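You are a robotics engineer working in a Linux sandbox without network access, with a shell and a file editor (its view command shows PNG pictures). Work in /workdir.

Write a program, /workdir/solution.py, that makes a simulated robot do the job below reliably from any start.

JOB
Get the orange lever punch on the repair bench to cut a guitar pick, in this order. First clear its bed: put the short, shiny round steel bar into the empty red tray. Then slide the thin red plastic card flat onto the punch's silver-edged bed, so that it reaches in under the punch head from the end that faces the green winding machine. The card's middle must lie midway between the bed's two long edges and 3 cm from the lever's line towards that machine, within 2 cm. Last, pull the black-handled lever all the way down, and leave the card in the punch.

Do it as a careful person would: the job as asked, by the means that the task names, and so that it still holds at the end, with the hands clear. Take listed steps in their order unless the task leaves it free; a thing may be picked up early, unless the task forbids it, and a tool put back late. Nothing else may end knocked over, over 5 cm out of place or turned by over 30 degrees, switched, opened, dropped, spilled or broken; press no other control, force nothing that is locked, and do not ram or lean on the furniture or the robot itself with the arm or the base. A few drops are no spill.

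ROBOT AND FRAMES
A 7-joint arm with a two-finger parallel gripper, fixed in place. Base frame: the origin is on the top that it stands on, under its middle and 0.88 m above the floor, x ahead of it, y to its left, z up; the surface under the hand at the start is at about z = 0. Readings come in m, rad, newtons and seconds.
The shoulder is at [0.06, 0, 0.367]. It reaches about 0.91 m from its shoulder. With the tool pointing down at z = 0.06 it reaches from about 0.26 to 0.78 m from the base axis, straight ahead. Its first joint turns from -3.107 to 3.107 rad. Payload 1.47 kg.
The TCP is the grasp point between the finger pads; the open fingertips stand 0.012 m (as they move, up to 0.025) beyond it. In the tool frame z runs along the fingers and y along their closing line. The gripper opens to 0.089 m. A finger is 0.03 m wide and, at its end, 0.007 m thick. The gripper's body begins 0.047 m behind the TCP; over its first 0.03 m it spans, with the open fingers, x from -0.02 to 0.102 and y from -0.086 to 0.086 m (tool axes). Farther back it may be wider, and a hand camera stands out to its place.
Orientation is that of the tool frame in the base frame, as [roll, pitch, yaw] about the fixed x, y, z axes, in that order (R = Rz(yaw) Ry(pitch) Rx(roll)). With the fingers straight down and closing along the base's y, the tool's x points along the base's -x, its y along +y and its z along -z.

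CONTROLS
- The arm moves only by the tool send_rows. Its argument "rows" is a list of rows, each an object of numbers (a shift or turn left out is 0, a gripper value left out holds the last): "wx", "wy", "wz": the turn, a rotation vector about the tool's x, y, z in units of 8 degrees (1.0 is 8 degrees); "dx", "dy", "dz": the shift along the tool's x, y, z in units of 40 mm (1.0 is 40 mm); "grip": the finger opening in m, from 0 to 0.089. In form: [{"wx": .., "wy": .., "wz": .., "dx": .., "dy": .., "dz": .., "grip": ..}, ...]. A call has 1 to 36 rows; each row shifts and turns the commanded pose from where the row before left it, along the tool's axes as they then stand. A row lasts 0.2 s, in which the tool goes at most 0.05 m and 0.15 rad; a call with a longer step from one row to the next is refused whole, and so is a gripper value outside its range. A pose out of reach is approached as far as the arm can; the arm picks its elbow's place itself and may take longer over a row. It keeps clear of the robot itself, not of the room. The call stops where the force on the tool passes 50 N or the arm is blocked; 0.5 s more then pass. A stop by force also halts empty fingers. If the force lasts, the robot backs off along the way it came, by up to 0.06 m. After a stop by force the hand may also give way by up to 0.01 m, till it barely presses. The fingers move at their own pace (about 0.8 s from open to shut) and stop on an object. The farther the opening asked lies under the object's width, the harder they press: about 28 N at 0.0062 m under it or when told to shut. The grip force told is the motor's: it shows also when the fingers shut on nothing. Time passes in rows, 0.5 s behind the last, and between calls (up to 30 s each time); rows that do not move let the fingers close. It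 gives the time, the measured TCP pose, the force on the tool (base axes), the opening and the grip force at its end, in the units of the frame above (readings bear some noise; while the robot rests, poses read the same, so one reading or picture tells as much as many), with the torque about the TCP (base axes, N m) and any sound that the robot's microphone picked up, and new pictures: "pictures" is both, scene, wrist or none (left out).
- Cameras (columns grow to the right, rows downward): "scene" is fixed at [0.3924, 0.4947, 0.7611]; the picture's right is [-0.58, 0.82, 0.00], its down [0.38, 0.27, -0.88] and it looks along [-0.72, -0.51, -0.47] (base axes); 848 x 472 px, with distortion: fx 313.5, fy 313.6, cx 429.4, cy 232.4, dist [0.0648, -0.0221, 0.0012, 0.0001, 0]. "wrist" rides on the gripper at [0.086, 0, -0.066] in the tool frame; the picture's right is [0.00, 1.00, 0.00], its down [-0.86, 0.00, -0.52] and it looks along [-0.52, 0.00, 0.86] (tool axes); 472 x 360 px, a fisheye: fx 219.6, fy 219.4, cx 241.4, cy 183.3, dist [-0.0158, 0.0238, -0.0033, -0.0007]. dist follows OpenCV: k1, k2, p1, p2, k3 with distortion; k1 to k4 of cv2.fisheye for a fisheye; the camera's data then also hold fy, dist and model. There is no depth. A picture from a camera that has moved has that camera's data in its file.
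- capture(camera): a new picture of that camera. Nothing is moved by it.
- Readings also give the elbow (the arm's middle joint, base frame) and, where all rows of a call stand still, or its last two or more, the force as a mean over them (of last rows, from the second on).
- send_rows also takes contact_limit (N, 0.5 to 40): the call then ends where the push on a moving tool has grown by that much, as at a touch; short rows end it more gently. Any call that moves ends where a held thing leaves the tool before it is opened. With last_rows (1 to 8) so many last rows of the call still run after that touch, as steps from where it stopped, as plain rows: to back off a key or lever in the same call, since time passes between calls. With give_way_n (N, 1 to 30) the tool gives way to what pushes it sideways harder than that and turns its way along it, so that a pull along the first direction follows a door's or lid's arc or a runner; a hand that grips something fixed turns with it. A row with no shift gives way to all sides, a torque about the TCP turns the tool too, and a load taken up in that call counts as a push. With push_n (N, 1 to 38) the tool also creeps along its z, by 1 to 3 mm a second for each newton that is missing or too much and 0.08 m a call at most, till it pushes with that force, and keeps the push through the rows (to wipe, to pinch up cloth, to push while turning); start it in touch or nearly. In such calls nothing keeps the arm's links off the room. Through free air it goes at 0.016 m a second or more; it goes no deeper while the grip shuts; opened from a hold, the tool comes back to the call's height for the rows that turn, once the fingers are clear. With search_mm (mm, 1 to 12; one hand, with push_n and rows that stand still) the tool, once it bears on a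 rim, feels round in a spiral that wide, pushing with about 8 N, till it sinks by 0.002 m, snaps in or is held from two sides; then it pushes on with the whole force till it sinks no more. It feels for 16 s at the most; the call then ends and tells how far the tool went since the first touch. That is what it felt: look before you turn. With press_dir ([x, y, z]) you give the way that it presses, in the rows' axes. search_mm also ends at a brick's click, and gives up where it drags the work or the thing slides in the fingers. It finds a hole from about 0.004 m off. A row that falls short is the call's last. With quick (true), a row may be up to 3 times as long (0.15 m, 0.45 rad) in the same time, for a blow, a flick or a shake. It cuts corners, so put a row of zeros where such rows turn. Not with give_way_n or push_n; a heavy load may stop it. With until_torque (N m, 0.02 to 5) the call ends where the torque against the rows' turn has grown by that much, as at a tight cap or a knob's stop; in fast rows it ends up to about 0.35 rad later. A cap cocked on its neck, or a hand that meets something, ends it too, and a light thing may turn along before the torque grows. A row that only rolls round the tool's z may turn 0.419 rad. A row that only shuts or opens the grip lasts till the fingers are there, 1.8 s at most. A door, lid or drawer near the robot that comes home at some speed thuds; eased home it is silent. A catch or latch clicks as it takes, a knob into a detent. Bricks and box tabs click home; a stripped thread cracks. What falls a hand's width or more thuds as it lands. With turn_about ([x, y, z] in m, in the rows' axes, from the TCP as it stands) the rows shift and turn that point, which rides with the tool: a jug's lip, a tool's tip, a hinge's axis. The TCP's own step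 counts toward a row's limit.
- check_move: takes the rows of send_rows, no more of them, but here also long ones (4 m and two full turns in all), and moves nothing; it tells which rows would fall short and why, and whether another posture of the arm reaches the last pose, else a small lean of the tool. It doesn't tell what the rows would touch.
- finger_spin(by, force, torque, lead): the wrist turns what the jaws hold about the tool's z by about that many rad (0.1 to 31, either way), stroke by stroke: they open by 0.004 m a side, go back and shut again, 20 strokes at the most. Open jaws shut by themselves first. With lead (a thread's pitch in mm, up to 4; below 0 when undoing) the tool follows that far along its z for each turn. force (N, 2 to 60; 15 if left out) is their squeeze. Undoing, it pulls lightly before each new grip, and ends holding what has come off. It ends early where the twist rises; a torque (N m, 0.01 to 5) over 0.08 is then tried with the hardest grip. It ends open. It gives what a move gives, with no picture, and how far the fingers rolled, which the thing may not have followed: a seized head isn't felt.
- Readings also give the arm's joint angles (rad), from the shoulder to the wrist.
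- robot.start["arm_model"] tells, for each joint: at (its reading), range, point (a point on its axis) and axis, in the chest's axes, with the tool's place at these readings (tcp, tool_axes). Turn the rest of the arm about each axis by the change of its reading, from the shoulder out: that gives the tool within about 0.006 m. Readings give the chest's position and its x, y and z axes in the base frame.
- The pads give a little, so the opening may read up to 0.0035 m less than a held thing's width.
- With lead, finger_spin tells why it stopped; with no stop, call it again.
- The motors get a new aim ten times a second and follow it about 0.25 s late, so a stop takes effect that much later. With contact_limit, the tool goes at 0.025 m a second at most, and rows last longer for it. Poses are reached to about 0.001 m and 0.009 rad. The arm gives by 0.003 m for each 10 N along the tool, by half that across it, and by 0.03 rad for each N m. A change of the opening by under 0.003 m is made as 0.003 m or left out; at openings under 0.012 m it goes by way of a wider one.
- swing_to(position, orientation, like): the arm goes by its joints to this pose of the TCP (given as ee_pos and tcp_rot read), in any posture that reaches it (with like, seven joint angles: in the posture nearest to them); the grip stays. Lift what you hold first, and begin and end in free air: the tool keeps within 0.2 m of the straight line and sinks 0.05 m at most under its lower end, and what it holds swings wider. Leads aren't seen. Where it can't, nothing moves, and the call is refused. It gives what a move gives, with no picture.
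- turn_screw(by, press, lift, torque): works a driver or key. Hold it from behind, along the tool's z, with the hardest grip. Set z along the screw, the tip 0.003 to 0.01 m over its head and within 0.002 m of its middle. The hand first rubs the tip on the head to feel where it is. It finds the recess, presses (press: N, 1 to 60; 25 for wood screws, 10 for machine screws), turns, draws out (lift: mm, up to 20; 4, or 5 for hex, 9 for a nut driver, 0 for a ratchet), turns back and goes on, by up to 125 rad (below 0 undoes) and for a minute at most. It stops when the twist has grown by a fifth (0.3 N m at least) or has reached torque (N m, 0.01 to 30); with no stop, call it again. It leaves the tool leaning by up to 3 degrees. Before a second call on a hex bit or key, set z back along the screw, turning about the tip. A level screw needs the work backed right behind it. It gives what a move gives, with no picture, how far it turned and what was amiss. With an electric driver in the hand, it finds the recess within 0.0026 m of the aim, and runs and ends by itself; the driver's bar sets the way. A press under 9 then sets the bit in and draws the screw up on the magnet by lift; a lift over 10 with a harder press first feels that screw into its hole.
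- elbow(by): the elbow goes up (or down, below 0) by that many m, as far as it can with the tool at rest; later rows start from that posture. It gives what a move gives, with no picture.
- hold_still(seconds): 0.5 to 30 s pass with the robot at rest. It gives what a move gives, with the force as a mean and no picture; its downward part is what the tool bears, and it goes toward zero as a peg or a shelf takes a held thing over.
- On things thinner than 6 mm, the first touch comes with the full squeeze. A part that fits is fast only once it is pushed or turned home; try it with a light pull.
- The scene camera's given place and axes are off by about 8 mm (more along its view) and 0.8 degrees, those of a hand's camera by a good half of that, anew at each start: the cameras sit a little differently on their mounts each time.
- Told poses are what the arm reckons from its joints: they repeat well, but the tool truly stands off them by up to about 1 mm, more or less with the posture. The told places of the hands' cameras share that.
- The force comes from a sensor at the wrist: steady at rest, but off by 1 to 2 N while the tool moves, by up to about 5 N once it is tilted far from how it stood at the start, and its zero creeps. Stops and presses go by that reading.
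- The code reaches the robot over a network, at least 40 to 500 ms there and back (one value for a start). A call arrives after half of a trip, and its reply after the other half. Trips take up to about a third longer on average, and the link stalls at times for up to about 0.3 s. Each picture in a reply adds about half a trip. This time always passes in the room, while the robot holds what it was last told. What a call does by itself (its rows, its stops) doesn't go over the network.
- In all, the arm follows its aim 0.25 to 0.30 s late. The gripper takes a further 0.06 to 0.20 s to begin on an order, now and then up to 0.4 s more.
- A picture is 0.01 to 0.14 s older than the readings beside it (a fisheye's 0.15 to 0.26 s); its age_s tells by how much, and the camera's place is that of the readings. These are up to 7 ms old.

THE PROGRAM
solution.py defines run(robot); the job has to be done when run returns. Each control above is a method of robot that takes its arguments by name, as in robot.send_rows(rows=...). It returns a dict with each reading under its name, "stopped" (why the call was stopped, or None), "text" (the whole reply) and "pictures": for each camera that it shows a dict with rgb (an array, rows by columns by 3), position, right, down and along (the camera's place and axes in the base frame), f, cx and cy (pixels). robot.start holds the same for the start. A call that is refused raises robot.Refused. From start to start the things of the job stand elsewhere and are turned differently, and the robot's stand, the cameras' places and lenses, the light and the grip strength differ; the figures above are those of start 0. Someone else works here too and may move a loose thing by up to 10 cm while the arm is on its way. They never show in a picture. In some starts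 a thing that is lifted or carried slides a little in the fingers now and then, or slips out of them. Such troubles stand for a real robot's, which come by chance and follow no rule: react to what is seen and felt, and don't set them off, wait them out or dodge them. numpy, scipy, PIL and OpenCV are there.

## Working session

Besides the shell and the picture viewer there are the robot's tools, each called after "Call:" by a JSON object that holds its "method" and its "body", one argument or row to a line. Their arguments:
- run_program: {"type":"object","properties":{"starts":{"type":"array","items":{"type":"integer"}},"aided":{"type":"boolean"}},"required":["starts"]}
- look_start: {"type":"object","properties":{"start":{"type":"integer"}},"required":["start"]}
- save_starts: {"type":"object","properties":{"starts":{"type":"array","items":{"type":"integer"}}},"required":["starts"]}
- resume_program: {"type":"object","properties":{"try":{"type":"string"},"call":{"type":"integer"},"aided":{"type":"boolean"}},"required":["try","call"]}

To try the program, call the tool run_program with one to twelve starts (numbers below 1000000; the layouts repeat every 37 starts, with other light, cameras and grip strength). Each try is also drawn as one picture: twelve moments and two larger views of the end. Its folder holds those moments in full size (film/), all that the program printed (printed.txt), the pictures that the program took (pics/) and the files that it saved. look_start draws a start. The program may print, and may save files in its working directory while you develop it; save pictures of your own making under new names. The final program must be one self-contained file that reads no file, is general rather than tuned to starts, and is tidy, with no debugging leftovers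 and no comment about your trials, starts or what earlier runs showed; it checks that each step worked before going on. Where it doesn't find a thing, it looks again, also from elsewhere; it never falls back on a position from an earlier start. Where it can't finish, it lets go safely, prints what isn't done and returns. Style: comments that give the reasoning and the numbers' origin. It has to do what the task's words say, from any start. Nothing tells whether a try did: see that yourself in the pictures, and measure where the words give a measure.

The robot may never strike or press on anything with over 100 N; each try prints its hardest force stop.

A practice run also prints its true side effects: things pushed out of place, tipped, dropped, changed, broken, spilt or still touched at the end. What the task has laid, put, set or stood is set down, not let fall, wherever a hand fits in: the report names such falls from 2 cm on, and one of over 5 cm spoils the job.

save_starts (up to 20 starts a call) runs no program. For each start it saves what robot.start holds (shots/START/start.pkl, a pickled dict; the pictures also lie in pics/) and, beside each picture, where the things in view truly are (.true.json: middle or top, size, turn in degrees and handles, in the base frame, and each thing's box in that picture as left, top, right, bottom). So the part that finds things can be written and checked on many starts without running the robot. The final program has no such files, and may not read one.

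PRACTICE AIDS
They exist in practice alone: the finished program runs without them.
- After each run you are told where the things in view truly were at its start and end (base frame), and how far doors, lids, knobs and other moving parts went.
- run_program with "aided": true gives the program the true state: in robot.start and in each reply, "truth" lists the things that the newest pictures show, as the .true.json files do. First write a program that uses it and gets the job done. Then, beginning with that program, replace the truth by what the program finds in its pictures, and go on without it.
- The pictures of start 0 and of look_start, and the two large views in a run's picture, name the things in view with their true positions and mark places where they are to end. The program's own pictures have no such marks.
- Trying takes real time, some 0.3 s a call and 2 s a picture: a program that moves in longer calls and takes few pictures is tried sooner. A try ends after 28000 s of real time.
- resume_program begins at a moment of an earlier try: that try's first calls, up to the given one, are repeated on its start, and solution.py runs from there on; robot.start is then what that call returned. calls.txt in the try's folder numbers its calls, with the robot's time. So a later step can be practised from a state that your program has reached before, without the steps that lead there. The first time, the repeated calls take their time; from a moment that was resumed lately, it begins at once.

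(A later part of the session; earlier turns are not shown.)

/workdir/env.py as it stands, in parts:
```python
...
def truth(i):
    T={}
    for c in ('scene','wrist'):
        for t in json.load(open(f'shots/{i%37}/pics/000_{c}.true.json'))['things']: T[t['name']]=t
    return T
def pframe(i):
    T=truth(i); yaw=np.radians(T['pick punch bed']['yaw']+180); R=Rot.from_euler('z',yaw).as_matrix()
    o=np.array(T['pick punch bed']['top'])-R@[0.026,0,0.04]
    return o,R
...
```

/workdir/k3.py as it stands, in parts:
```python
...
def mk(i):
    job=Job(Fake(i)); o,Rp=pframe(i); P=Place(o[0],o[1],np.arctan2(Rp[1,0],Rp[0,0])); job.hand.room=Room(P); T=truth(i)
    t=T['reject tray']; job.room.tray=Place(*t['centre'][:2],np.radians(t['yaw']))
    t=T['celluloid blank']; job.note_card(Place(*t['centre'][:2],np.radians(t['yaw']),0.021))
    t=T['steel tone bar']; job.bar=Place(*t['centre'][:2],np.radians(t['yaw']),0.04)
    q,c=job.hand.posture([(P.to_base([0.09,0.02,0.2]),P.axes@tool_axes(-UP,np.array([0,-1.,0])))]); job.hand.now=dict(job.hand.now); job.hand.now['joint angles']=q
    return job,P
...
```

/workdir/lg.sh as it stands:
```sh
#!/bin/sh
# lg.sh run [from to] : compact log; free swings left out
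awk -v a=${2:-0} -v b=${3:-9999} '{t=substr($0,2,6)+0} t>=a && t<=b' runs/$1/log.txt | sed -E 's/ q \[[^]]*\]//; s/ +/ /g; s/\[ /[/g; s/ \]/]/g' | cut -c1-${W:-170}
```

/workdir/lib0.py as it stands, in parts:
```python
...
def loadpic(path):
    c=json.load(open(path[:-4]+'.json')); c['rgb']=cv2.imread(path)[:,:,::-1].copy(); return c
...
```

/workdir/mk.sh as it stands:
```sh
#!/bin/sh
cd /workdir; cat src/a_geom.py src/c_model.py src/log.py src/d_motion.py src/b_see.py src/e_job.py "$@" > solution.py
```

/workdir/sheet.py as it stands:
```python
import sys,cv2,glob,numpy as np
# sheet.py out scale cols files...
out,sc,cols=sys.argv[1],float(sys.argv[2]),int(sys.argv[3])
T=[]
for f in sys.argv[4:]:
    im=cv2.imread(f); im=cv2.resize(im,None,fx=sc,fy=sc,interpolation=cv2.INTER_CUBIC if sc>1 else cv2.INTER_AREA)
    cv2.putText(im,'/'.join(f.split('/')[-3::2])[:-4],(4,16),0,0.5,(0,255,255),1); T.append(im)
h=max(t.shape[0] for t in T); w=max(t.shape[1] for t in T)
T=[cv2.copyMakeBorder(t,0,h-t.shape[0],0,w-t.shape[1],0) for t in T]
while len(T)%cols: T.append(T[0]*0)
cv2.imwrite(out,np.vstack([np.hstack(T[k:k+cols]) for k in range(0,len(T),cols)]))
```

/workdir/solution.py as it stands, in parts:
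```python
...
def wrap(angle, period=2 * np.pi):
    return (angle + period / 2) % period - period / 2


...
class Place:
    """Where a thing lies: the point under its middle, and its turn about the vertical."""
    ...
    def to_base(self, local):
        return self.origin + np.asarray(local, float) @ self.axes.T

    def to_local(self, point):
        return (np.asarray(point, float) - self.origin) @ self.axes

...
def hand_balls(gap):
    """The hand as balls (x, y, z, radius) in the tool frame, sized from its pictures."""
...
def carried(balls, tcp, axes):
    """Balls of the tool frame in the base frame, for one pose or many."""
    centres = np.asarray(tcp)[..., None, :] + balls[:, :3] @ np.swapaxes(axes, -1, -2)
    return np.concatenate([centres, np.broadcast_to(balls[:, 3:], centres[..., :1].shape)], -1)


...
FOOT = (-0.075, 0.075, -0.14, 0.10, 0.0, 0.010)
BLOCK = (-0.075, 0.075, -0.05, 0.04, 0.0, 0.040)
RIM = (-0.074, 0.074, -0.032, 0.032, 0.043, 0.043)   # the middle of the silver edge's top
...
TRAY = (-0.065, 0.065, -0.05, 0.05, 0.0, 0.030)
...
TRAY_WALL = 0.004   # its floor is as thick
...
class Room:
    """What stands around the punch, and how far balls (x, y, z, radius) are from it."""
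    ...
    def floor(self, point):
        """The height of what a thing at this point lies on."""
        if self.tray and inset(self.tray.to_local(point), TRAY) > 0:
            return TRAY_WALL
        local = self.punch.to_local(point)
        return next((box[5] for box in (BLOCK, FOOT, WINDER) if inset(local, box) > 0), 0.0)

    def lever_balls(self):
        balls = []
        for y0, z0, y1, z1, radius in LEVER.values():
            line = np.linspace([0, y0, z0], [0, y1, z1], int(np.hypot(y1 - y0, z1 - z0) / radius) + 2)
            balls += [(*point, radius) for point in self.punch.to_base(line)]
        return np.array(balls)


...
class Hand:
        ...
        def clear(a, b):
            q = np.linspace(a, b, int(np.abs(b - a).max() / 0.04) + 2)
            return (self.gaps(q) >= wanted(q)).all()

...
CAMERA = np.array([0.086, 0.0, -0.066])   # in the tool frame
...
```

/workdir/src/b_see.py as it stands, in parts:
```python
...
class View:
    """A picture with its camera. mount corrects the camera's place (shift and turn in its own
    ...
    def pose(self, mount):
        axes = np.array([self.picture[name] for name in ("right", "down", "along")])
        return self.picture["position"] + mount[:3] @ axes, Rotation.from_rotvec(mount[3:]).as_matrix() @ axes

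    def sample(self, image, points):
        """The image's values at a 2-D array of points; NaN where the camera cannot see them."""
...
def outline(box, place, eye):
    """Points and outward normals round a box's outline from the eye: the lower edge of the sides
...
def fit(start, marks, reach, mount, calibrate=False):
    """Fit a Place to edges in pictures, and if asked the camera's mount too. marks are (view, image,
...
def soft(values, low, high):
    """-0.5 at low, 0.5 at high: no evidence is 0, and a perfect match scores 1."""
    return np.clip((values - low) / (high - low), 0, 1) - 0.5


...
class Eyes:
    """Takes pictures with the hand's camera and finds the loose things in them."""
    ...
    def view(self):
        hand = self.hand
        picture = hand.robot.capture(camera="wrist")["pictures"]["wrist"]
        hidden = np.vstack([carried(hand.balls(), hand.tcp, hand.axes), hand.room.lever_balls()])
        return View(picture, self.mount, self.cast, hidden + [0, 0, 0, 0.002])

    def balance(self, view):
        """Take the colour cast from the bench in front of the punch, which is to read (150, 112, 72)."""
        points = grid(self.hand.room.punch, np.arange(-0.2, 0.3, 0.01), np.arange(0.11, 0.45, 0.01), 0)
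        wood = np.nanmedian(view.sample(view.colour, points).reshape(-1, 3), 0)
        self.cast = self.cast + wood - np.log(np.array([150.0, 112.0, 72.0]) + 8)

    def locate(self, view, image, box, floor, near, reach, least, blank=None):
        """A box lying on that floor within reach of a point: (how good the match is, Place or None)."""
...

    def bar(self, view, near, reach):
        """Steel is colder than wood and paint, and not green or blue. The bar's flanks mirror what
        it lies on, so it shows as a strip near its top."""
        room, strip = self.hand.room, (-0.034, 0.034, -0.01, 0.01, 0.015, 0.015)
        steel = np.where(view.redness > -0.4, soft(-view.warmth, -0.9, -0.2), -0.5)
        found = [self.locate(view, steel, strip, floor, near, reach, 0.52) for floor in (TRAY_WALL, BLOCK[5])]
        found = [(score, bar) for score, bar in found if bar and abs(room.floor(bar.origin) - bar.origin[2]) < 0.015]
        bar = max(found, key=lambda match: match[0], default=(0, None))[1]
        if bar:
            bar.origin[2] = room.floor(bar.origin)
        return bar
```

View /workdir/v/a.png

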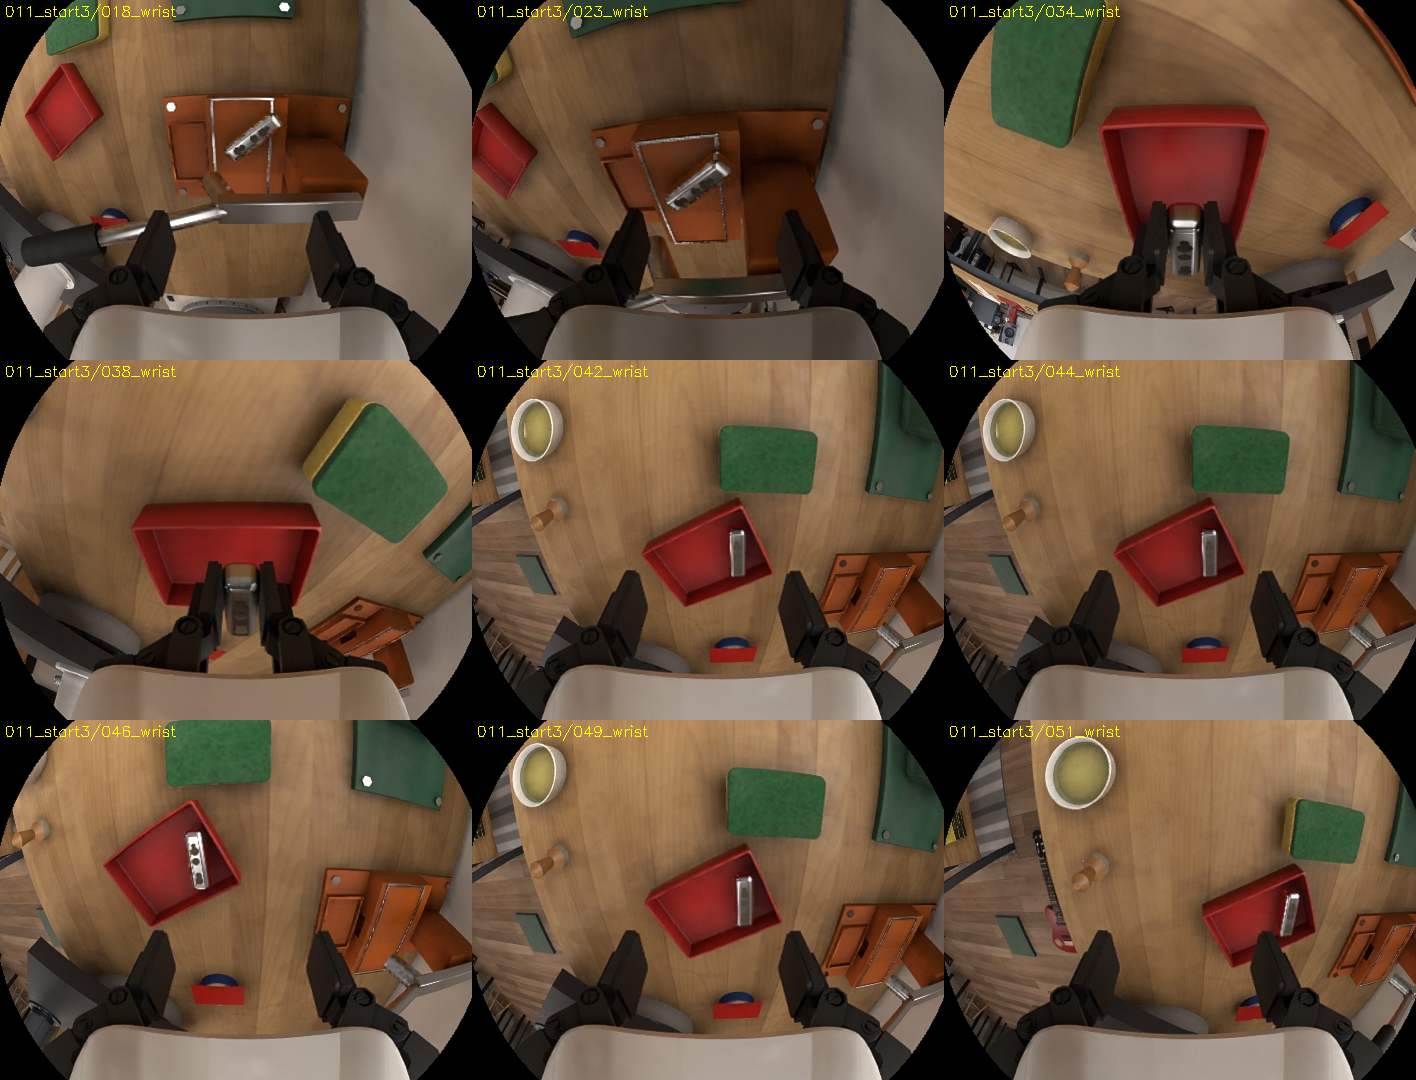

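```bash
cd /workdir && ./lg.sh 011_start8 0 85 | cut -c1-140 | head -60; echo; awk '{t=substr($0,2,6)+0} t>=158 && t<=186' runs/011_start3/log.txt | sed -E 's/ +/ /g; s/err.*gap/gap/' | cut -c1-170
```

```text
[2.7] move [-0.0199 0.0289 0.5285] z[-0. 0. -1.] err [0. 0. 0.] F [0. -0.1 -0.1] gap 0.0399 
[6.4] move [0.0505 0.0952 0.4023] z[0.02 0.12 -0.99] err [0.1 0.3 -0.2] F [0. -0.3 0.] gap 0.0399 
[10.0] move [0.0699 0.2004 0.2802] z[-0. 0.25 -0.97] err [-0.1 0.4 0.2] F [-0.2 -0.2 -0.4] gap 0.0399 
[11.9] move [0.0703 0.2004 0.2803] z[-0. 0.25 -0.97] err [0.3 0.4 0.3] F [0.1 0. 0.] gap 0.0801 
[16.2] move [0.0211 0.0943 0.2401] z[0.03 0.11 -0.99] err [0.1 0.1 -0.8] F [0.5 0.4 0.8] gap 0.0801 
[19.7] move [-0.0904 0.0194 0.2002] z[0. 0. -1.] err [-0.4 -0.6 0.2] F [-0.1 0.1 -0.1] gap 0.0801 
[22.9] move [-0.0425 0.0481 0.26] z[-0.01 -0.01 -1.] err [0.1 0.2 0.4] F [-0.1 0.2 -0.4] gap 0.0801 
[25.5] move [-0.0036 0.0502 0.2464] z[-0. 0.01 -1.] err [-0.5 -0.1 -0.1] F [0.3 0.3 0.] gap 0.0801 
[27.8] move [0.0901 0.0198 0.2005] z[0. -0. -1.] err [0.1 -0.2 0.5] F [0.4 -0.1 0.1] gap 0.0801 
[27.8] punch [0.2407 -0.439 0.] 359.9178 0.8299 0.5451 [0.0001 0.0042 0.0058 0.0115 0.0044 0.0003]
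[27.8] see 0.065 at [0.012 0.1807 0.] yaw 87.1 score 0.82 share 0.89
[27.8] see 0.043 at [-0.1549 0.2351 0.] yaw 89.8 score 0.92 share 0.50
[27.8] see 0.043 at [-0.1398 0.2406 0.021] yaw 90.0 score 0.94 share 0.90
[27.8] see 0.043 at [-0.1265 0.2412 0.04] yaw 89.7 score 0.87 share 0.51
[27.8] choose look 0.5246 0.0 0.0 0.16
[31.5] move [2.700e-02 2.000e-04 2.003e-01] z[0. -0. -1.] err [1. 0.2 0.3] F [0.3 -0.3 0.2] gap 0.0801 
[31.5] see 0.034 at [0.0357 0.0046 0.004] yaw 89.0 score 0.69 share 0.63
[31.5] see 0.034 at [0.0453 -0.0007 0.04] yaw 89.2 score 0.86 share 0.94
[31.5] choose grip the bar 0.7835 1.0 0.0 0.0 0.0 0.0 -1.0
[36.2] move [2.57e-02 -1.00e-04 2.00e-01] z[0. -0. -1.] err [-0.3 -0.1 -0.] F [0.2 -0.3 0.3] gap 0.0871 
[37.7] move [0.0446 -0.0004 0.1853] z[0.01 -0.01 -1.] err [0.3 -0.2 0.1] F [0.4 -0.1 0.1] gap 0.0871 
[39.1] move [0.0452 -0.0012 0.1234] z[-0. -0. -1.] err [-0.1 -0.5 0.4] F [0.2 -0.2 0.] gap 0.0871 
[39.1] see 0.034 at [0.0225 0.01 0.004] yaw -84.1 score 0.55 share 0.35
[39.1] see 0.034 at [0.0448 -0.0003 0.04] yaw 89.9 score 0.82 share 0.90
[43.3] move [0.0452 -0.0007 0.0631] z[-0. -0. -1.] err [-0.1 -0. 0.1] F [0.5 0.2 0.] gap 0.0871 
[45.4] move [0.0452 -0.0005 0.0628] z[-0. -0. -1.] err [-0.1 0.2 -0.2] F [0.2 0.4 0.] gap 0.0728 
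[47.6] move [0.0452 -0.0006 0.0631] z[-0. -0. -1.] err [-0.1 0.1 0.1] F [-0.1 0.6 1.6] gap 0.07 
[49.7] move [0.0598 0.0001 0.0929] z[-0. -0. -1.] err [-0.2 0.8 -0.1] F [0.1 -0.3 -0.7] gap 0.07 
[49.7] choose set the bar into the tray 1.2101 0.0 0.6 0.0 0.0 0.0
[56.2] move [0.0735 0.0665 0.1798] z[-0.14 0.08 -0.99] err [0.7 0.4 -0.4] F [0.1 -0.2 -0.4] gap 0.07 
[58.2] move [0.0191 0.1801 0.0697] z[-0.57 0.03 -0.82] err [-0.2 -0.2 -0.] F [0.2 0.1 0.] gap 0.07 
[58.2] see 0.065 at [0.0111 0.1821 0.] yaw 87.4 score 0.55 share 0.51
[58.2] choose look 0.78 0.0 0.05 0.16
[60.8] move [0.0706 0.1738 0.1178] z[-0.41 0.08 -0.91] err [0.3 0.1 0.5] F [0.4 -0.4 0.2] gap 0.07 
[62.5] move [0.0613 0.1807 0.1601] z[0. 0. -1.] err [-0.7 -0.1 0.1] F [-0. 0.1 -0.7] gap 0.07 
[64.1] move [0.0617 0.1806 0.1601] z[0. 0. -1.] err [-0.3 -0.1 0.1] F [0.2 0.3 0.2] gap 0.0805 heard: thud
[64.1] see 0.065 at [0.0091 0.1821 0.] yaw 87.0 score 0.79 share 0.64
[64.1] TROUBLE no room to set the bar into the tray
[71.2] move [0.062 0.1813 0.1999] z[0. 0. -1.] err [0. 0.7 -0.1] F [0.3 0. 0.1] gap 0.0805 
[71.2] choose look 0.5088 0.0 0.0 0.16
[72.7] move [0.0612 0.1808 0.1597] z[-0. 0. -1.] err [-0.5 0.2 -0.3] F [0.3 -0.2 0.2] gap 0.0805 
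[72.7] see 0.034 at [0.1056 0.134 0.004] yaw -50.9 score 0.41 share 0.44
[72.7] see 0.034 at [0.1051 0.148 0.04] yaw -51.0 score 0.36 share 0.44
[72.7] choose look 0.7489 0.0 0.0 0.16
[74.9] move [0.0613 0.1808 0.16] z[-0. 0. -1.] err [-0.4 0.2 -0.] F [0.5 -0.1 0.] gap 0.0805 
[74.9] see 0.034 at [0.1072 0.1352 0.004] yaw -50.9 score 0.41 share 0.48
[74.9] see 0.034 at [0.1052 0.148 0.04] yaw -50.9 score 0.36 share 0.44
[74.9] choose look 0.494 0.0 0.0 0.16
[77.2] move [0.0802 0.1995 0.1598] z[-0. 0. -1.] err [0.2 -0.5 -0.2] F [0.1 -0.1 -0.2] gap 0.0805 
[77.2] see 0.034 at [0.1062 0.1352 0.004] yaw -50.3 score 0.42 share 0.75
[77.2] see 0.034 at [0.1086 0.1516 0.04] yaw -50.7 score 0.39 share 0.46
[77.2] choose look 0.6083 0.0 0.0 0.16
[80.1] move [0.0799 -0.0003 0.16] z[0. -0. -1.] err [-0.1 -0.3 -0.] F [-0.1 0.1 0.1] gap 0.0805 
[80.1] see 0.034 at [0.104 0.1325 0.004] yaw -52.0 score 0.46 share 0.52
[80.1] see 0.034 at [0.0163 -0.1353 0.04] yaw 39.7 score 0.47 share 0.40
[80.1] choose look 2.1383 4.7124 0.05 0.16
[84.4] move [-0.0593 0.0493 0.2608] z[-0.02 0.01 -1.] err [0.3 0.3 0.4] F [0.2 -0.1 -0.3] gap 0.0805 

[ 158.3] move [-0.1411 0.1778 0.105 ] z[ 0. 0.74 -0.67] gap 0.0219 q [-0.54 0.39 -0.1 2.38 0.16 1.21 1.59] 
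[ 158.3] see 0.043 at [-0.1313 0.2297 0. ] yaw 88.9 score 0.77 share 0.44
[ 158.3] see 0.043 at [-0.1408 0.2212 0.021 ] yaw 89.9 score 0.94 share 0.94
[ 158.3] see 0.043 at [-0.1572 0.2136 0.04 ] yaw -89.9 score 0.73 share 0.47
[ 160.9] move [-0.1406 0.1516 0.0386] z[ 0. 0.84 -0.54] gap 0.0219 q [-0.57 0.77 -0.09 2.08 0.18 1.3 1.56] 
[ 163.5] move [-0.1407 0.1831 0.0323] z[ 0. 0.84 -0.55] gap 0.0219 q [-0.55 0.74 -0.08 2.19 0.19 1.21 1.55] 
[ 165.5] move [-0.1407 0.1825 0.049 ] z[-0. 0.95 -0.32] gap 0.0011 q [-0.58 0.9 -0.08 1.98 0.17 1.52 1.56] 
[ 166.5] move [-0.1407 0.1825 0.049 ] z[-0. 0.95 -0.32] gap 0.0011 q [-0.58 0.9 -0.08 1.98 0.17 1.52 1.56] 
[ 167.9] move [-0.1404 0.1781 0.0775] z[-0. 0.95 -0.32] gap 0.0011 q [-0.59 0.82 -0.07 2. 0.16 1.57 1.57] 
[ 167.9] TROUBLE no clear way for the arm
[ 170.9] move [-0.1402 0.1557 0.1101] z[-0. 0.95 -0.32] gap 0.0011 q [-0.59 0.77 -0.08 1.95 0.15 1.67 1.58] 
[ 170.9] TROUBLE no clear way for the arm
[ 173.6] move [-0.1403 0.1553 0.1502] z[-0. 0.95 -0.32] gap 0.0011 q [-0.58 0.67 -0.09 1.98 0.14 1.74 1.59] 
[ 177.4] move [-0.147 0.2289 0.2557] z[-0.16 0.96 -0.25] gap 0.0011 q [-0.48 0.31 -0.1 2.24 0.06 1.92 1.72] 
[ 179.0] move [-0.0215 0.0851 0.293 ] z[-0.65 0.41 -0.64] gap 0.0011 q [ 0.01 0.36 -0.12 1.78 -0.23 1.85 1.24] 
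[ 181.0] move [0.0879 0.0476 0.3106] z[-0.64 0.05 -0.76] gap 0.0011 q [ 0.19 0.42 -0.1 1.58 -0.35 1.73 1.11] 
[ 183.2] move [0.1187 0.0388 0.1869] z[-0.59 -0.08 -0.81] gap 0.0011 q [ 0.19 0.55 -0.06 1.74 -0.41 1.35 1.08] 
[ 184.3] move [ 0.0956 -0.0002 0.1484] z[-0.64 0. -0.77] gap 0.0011 q [ 0.13 0.72 -0.1 1.59 -0.39 1.39 1.01] 
[ 185.9] move [ 0.0752 -0.0002 0.119 ] z[-0.64 0. -0.77] gap 0.0011 q [ 0.11 0.74 -0.11 1.67 -0.4 1.3 1.02] 
```

```bash
cd /workdir && python sheet.py v/a.png 1 3 $(ls runs/011_start8/pics/*wrist.png | sed -n 5,13p)
```

```text
(no output)
```

View /workdir/v/a.png

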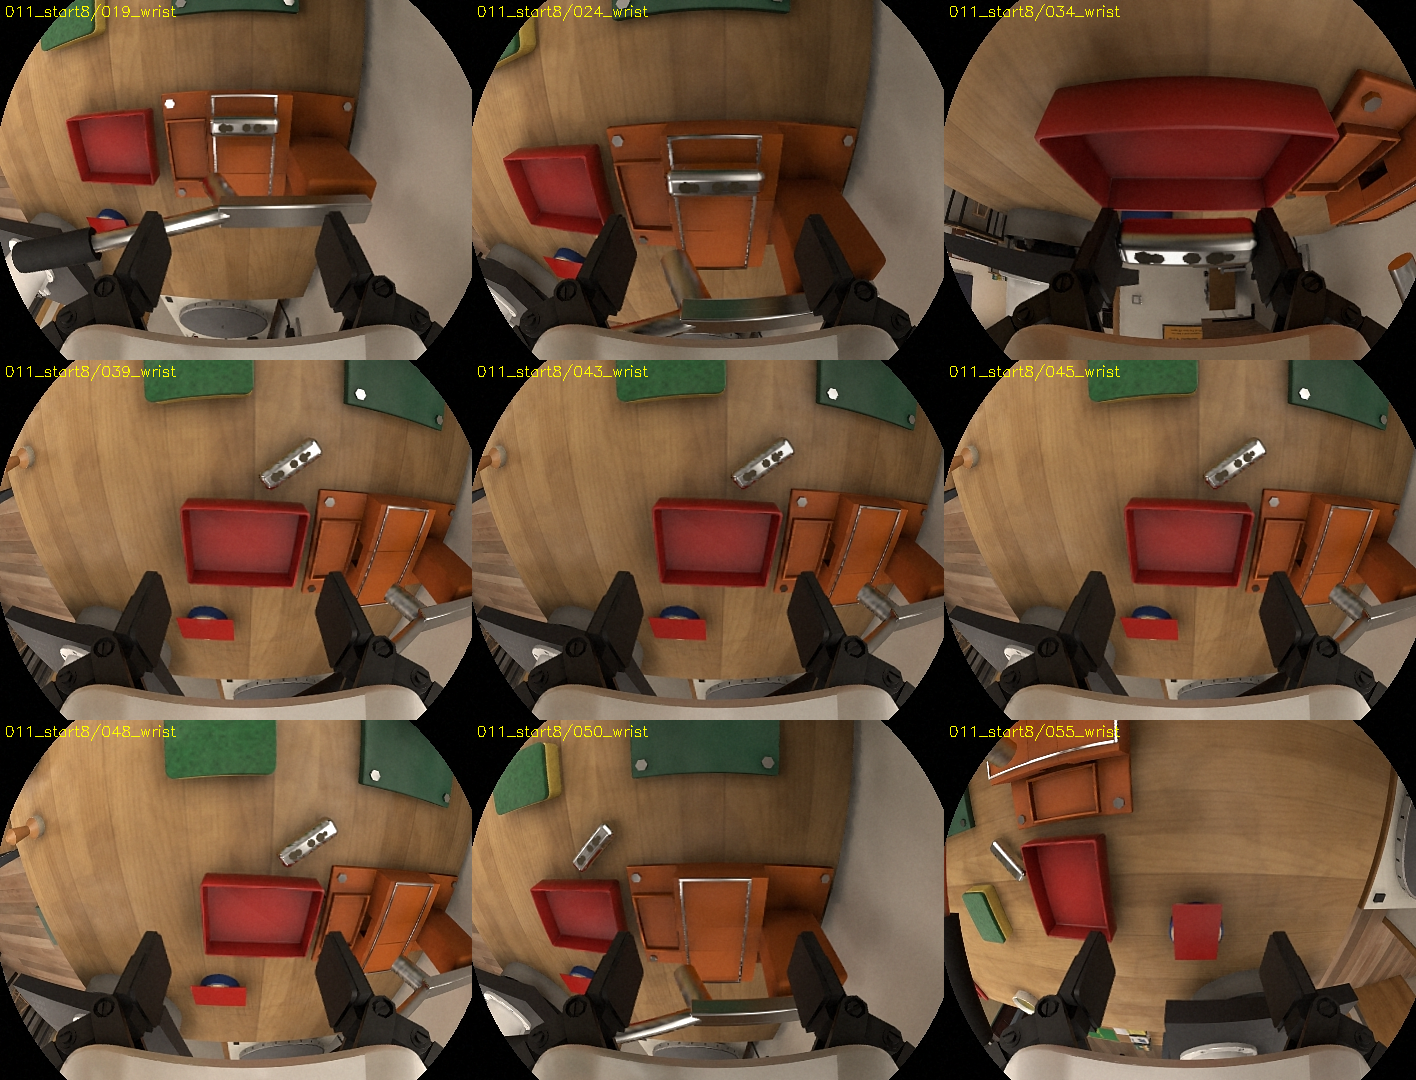

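```bash
cd /workdir && cat > pt.py <<'E'
exec(open('solution.py').read())
from env import st,pframe,truth,loadpic
import glob
class H: pass
def setup(run):
    i=int(run.split('start')[1]); o,Rp=pframe(i); P=Place(o[0],o[1],np.arctan2(Rp[1,0],Rp[0,0]))
    h=H(); h.room=Room(P); t=truth(i)['reject tray']; h.room.tray=Place(*t['centre'][:2],np.radians(t['yaw']))
    e=Eyes(h); fs=sorted(glob.glob(f'runs/{run}/pics/*wrist.png'))[1:]
    vs=[mkview(e,f) for f in fs[:3]]
    h.room.punch,e.mount,share=fit(P,[(v,v.warmth,b,b is RIM) for v in vs for b in (FOOT,RIM)],0.012,e.mount,calibrate=True)
    e.balance(vs[0]); e.share=share
    return e,fs
def mkview(e,f,gap=0.08):
    c=loadpic(f)
    for k in ('position','right','down','along'): c[k]=np.array(c[k])
    A=np.array([[0,1,0],[-.857,0,-.515],[-.515,0,.857]]); R=np.array([c['right'],c['down'],c['along']]).T@A
    tcp=c['position']-R@CAMERA
    hid=np.vstack([carried(hand_balls(gap),tcp,R),e.hand.room.lever_balls()])+[0,0,0,.002]
    return View(c,e.mount,e.cast,hid)
seen=[]
def LOG(hand,what,*a):
    if what=='see': seen.append(f"{np.round(hand.room.punch.to_local(a[0].origin),3)} {np.degrees(wrap(a[0].yaw-hand.room.punch.yaw,np.pi)):.0f} s{a[2]:.2f}/{a[3]:.2f}".replace('  ',' '))
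E
python - <<'E'
s=open('/workdir/src/b_see.py').read()
a=s.index('    def bar(self, view')
s=s[:a]+'''    def bar(self, view, near, reach):
        """Steel is colder than what it lies on, wood or paint, and not green or blue. The bar's flanks
        mirror its surroundings, so it shows as a strip near its top."""
        room, strip = self.hand.room, (-0.034, 0.034, -0.01, 0.01, 0.015, 0.015)
        around = np.maximum(cv2.medianBlur(np.uint8(np.clip(view.warmth, 0, 2) * 100), 61) / 100, 0.7)
        steel = np.where(view.redness > -0.4, soft(1 - view.warmth / around, 0.25, 0.75), -0.5)
        found = [self.locate(view, steel, strip, floor, near, reach, 0.55) for floor in (TRAY_WALL, BLOCK[5])]
        found = [(score, bar) for score, bar in found if bar and abs(room.floor(bar.origin) - bar.origin[2]) < 0.015]
        bar = max(found, key=lambda match: match[0], default=(0, None))[1]
        if bar:
            bar.origin[2] = room.floor(bar.origin)
        return bar

    def tray_unmoved(self, view):
        """Whether what shows of the tray's outline is red 6 mm inside and not 6 mm outside."""
        tray = self.hand.room.tray
        points, normals = outline(TRAY, tray, view.centre)
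        inner, outer = view.sample(soft(view.redness, 0.1, 0.5),
                                   tray.to_base([points - 0.006 * normals, points + 0.006 * normals]))
        steps = (inner - outer)[np.isfinite(inner - outer)]
        LOG(self.hand, 'unmoved', len(steps), np.mean(steps > 0.4))
        return len(steps) > 30 and np.mean(steps > 0.4) > 0.7
'''
open('/workdir/src/b_see.py','w').write(s)
E
./mk.sh; cat > p5.py <<'E'
import pt; from pt import *
def LOG2(hand,what,*a):
    if what=='unmoved': print('  ',a[0],round(a[1],2),end='')
old=pt.LOG
for run,ns,gap in (('011_start3',(34,38),0.022),('011_start8',(34,),0.07)):
    e,fs=setup(run); pt.LOG=LOG2
    for n in ns:
        v=mkview(e,f'runs/{run}/pics/{n:03d}_wrist.png',gap); t0=e.hand.room.tray
        for d in ((0,0),(0.003,0),(0,0.003),(0.01,0),(0,0.01),(-0.01,0),(0,-0.01),(0.03,0),(0,0.03)):
            e.hand.room.tray=Place(*t0.to_base([*d,0])[:2],t0.yaw); e.tray_unmoved(v)
        e.hand.room.tray=t0; print()
    pt.LOG=old
for run in ('011_start3','011_start8'):
    e,fs=setup(run)
    for f in fs[:19]:
        seen.clear(); b=e.bar(mkview(e,f),e.hand.room.punch.to_base([0.06,0.12,0]),0.19); print(f[-13:-10],*seen,bool(b))
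for i in (0,1,2,5,10,12,20,21,29,35):
    e,fs=setup(f'010_start{i}'); seen.clear(); b=e.bar(mkview(e,fs[2]),e.hand.room.punch.to_base([0.03,0,0]),0.16); print(i,*seen,bool(b),np.round(e.hand.room.punch.to_local(truth(i)['steel tone bar']['centre']),3))
E
python p5.py
```

```text
   105 0.9   106 0.92   105 0.9   110 0.65   103 0.29   98 0.58   104 0.29   121 0.56   103 0.22
   105 0.91   106 0.92   108 0.88   109 0.36   112 0.52   102 0.38   101 0.51   102 0.32   120 0.41
   135 1.0   135 1.0   133 0.8   137 0.56   128 0.4   136 0.55   139 0.6   137 0.46   119 0.32
006 [ 0.026 -0.043 0.004] -54 s0.76/0.73 [ 0.033 -0.014 0.04 ] -54 s0.79/0.88 True
010 [ 0.067 -0.012 0.004] -48 s0.59/0.71 [ 0.037 -0.009 0.04 ] -49 s0.58/0.46 True
015 [ 0.008 -0.012 0.004] -51 s0.75/0.50 [ 0.034 -0.012 0.04 ] -51 s0.87/0.90 True
018 [ 0.026 -0.017 0.004] -51 s0.77/0.71 [ 0.034 -0.012 0.04 ] -50 s0.79/0.77 True
023 [ 0.007 -0.008 0.004] -52 s0.59/0.52 [ 0.033 -0.01  0.04 ] -51 s0.78/0.94 True
034 [0.056 0.316 0.004] 12 s0.50/0.29 [0.068 0.296 0.04 ] -66 s0.49/0.79 False
038 [-0.005 0.187 0.004] 32 s0.55/0.69 [-0.014 0.259 0.04 ] 19 s0.49/0.56 False
042 [0.086 0.247 0.004] 2 s0.82/0.62 [0.104 0.247 0.04 ] 5 s0.57/0.42 True
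044 [0.087 0.247 0.004] 2 s0.82/0.60 [0.104 0.247 0.04 ] 5 s0.57/0.42 True
046 [0.085 0.247 0.004] 3 s0.83/0.56 [0.092 0.241 0.04 ] 3 s0.58/0.38 True
049 [0.085 0.246 0.004] 6 s0.81/0.62 [0.101 0.254 0.04 ] 4 s0.57/0.40 True
051 [0.087 0.245 0.004] 3 s0.79/0.85 [0.105 0.265 0.04 ] 11 s0.55/0.38 True
055 [0.085 0.248 0.004] 6 s0.74/0.52 [0.129 0.237 0.04 ] 4 s0.55/0.44 True
060 [0.088 0.245 0.004] 4 s0.84/0.90 [0.059 0.215 0.04 ] 3 s0.66/0.38 True
067 [0.085 0.248 0.004] 4 s0.76/0.58 [0.078 0.192 0.04 ] 8 s0.65/0.44 True
074 [ 0.097 -0.017 0.004] -4 s0.24/0.10 [ 0.061 -0.007 0.04 ] -1 s0.31/0.10 False
077 [0.019 0.025 0.004] -81 s0.21/0.00 [0.006 0.014 0.04 ] -72 s0.20/0.02 False
080 [0.019 0.025 0.004] -81 s0.21/0.00 [0.006 0.014 0.04 ] -69 s0.20/0.02 False
083 [0.093 0.241 0.004] -3 s0.38/0.21 [0.069 0.192 0.04 ] -3 s0.37/0.23 False
007 [ 0.042 -0.033 0.004] -90 s0.64/0.85 [ 0.047 -0.003 0.04 ] -86 s0.77/0.71 True
011 [ 0.088 -0.008 0.004] -88 s0.45/0.40 [0.05 0.  0.04] -89 s0.51/0.50 False
016 [ 0.022 -0.011 0.004] 88 s0.68/0.42 [ 0.044 -0.001 0.04 ] -89 s0.84/0.71 True
019 [ 0.034 -0.006 0.004] 90 s0.71/0.52 [ 0.046 -0.   0.04 ] 90 s0.89/0.94 True
024 [ 0.025 -0.01  0.004] -87 s0.55/0.50 [ 0.045 -0.001 0.04 ] -90 s0.82/0.90 True
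034 [-0.078 0.203 0.004] 61 s0.33/0.25 [0.036 0.244 0.04 ] 69 s0.40/0.25 False
039 [0.108 0.135 0.004] -52 s0.69/0.50 [0.119 0.139 0.04 ] -52 s0.48/0.38 True
043 [0.108 0.135 0.004] -51 s0.69/0.48 [0.119 0.14 0.04 ] -51 s0.48/0.42 True
045 [0.106 0.134 0.004] -56 s0.69/0.48 [0.11 0.151 0.04 ] -52 s0.48/0.38 True
048 [0.103 0.137 0.004] -51 s0.70/0.48 [0.118 0.14 0.04 ] -51 s0.49/0.38 True
050 [0.107 0.135 0.004] -52 s0.65/0.46 [0.119 0.103 0.04 ] -64 s0.44/0.29 True
055 [0.099 0.133 0.004] -52 s0.69/0.48 [0.064 0.118 0.04 ] -52 s0.49/0.38 True
060 [0.105 0.139 0.004] -52 s0.76/0.75 [0.123 0.185 0.04 ] -51 s0.57/0.42 True
065 [-0.115 0.221 0.004] -89 s0.33/0.31 [0.069 0.008 0.04 ] 6 s0.30/0.02 False
070 [0.106 0.135 0.004] -52 s0.64/0.58 [0.154 0.129 0.04 ] -52 s0.43/0.40 True
075 [-0.114 0.233 0.004] -79 s0.25/0.31 [-0.097 0.19  0.04 ] 65 s0.19/0.23 False
080 [0.105 0.133 0.004] -51 s0.69/0.46 [0.109 0.151 0.04 ] -51 s0.47/0.37 True
083 [0.106 0.134 0.004] -56 s0.69/0.48 [0.105 0.147 0.04 ] -50 s0.48/0.40 True
085 [0.105 0.134 0.004] -51 s0.70/0.48 [0.108 0.151 0.04 ] -51 s0.49/0.38 True
0 [0.012 0.02 0.004] 54 s0.70/0.50 [0.032 0.015 0.04 ] 56 s0.83/0.90 True [0.032 0.014 0.052]
1 [ 0.025 -0.022 0.004] 79 s0.70/0.50 [ 0.045 -0.022 0.04 ] 79 s0.83/0.87 True [ 0.046 -0.021  0.052]
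2 [ 0.013 -0.002 0.004] 88 s0.70/0.48 [0.038 0.005 0.04 ] 88 s0.87/0.98 True [0.039 0.004 0.052]
5 [ 0.003 -0.008 0.004] -11 s0.76/0.71 [ 0.034 -0.007 0.04 ] -13 s0.76/0.83 True [ 0.033 -0.004  0.05 ]
10 [0.02 0.003 0.004] 90 s0.72/0.56 [ 0.045 -0.   0.04 ] -89 s0.86/0.92 True [0.044 0.001 0.053]
12 [ 0.018 -0.006 0.004] 89 s0.69/0.44 [ 0.043 -0.   0.04 ] -89 s0.86/0.88 True [0.047 0.001 0.053]
20 [ 0.015 -0.03  0.004] 62 s0.67/0.50 [ 0.041 -0.018 0.04 ] 61 s0.84/0.88 True [ 0.04  -0.018  0.052]
21 [ 0.013 -0.03  0.004] -56 s0.72/0.50 [ 0.033 -0.021 0.04 ] -55 s0.86/0.88 True [ 0.033 -0.021  0.052]
29 [0.012 0.011 0.004] 72 s0.72/0.54 [0.035 0.006 0.04 ] 70 s0.83/0.88 True [0.035 0.008 0.052]
35 [0.02 0.008 0.004] 3 s0.78/0.87 [0.046 0.008 0.04 ] -0 s0.86/0.52 True [0.049 0.009 0.052]
```

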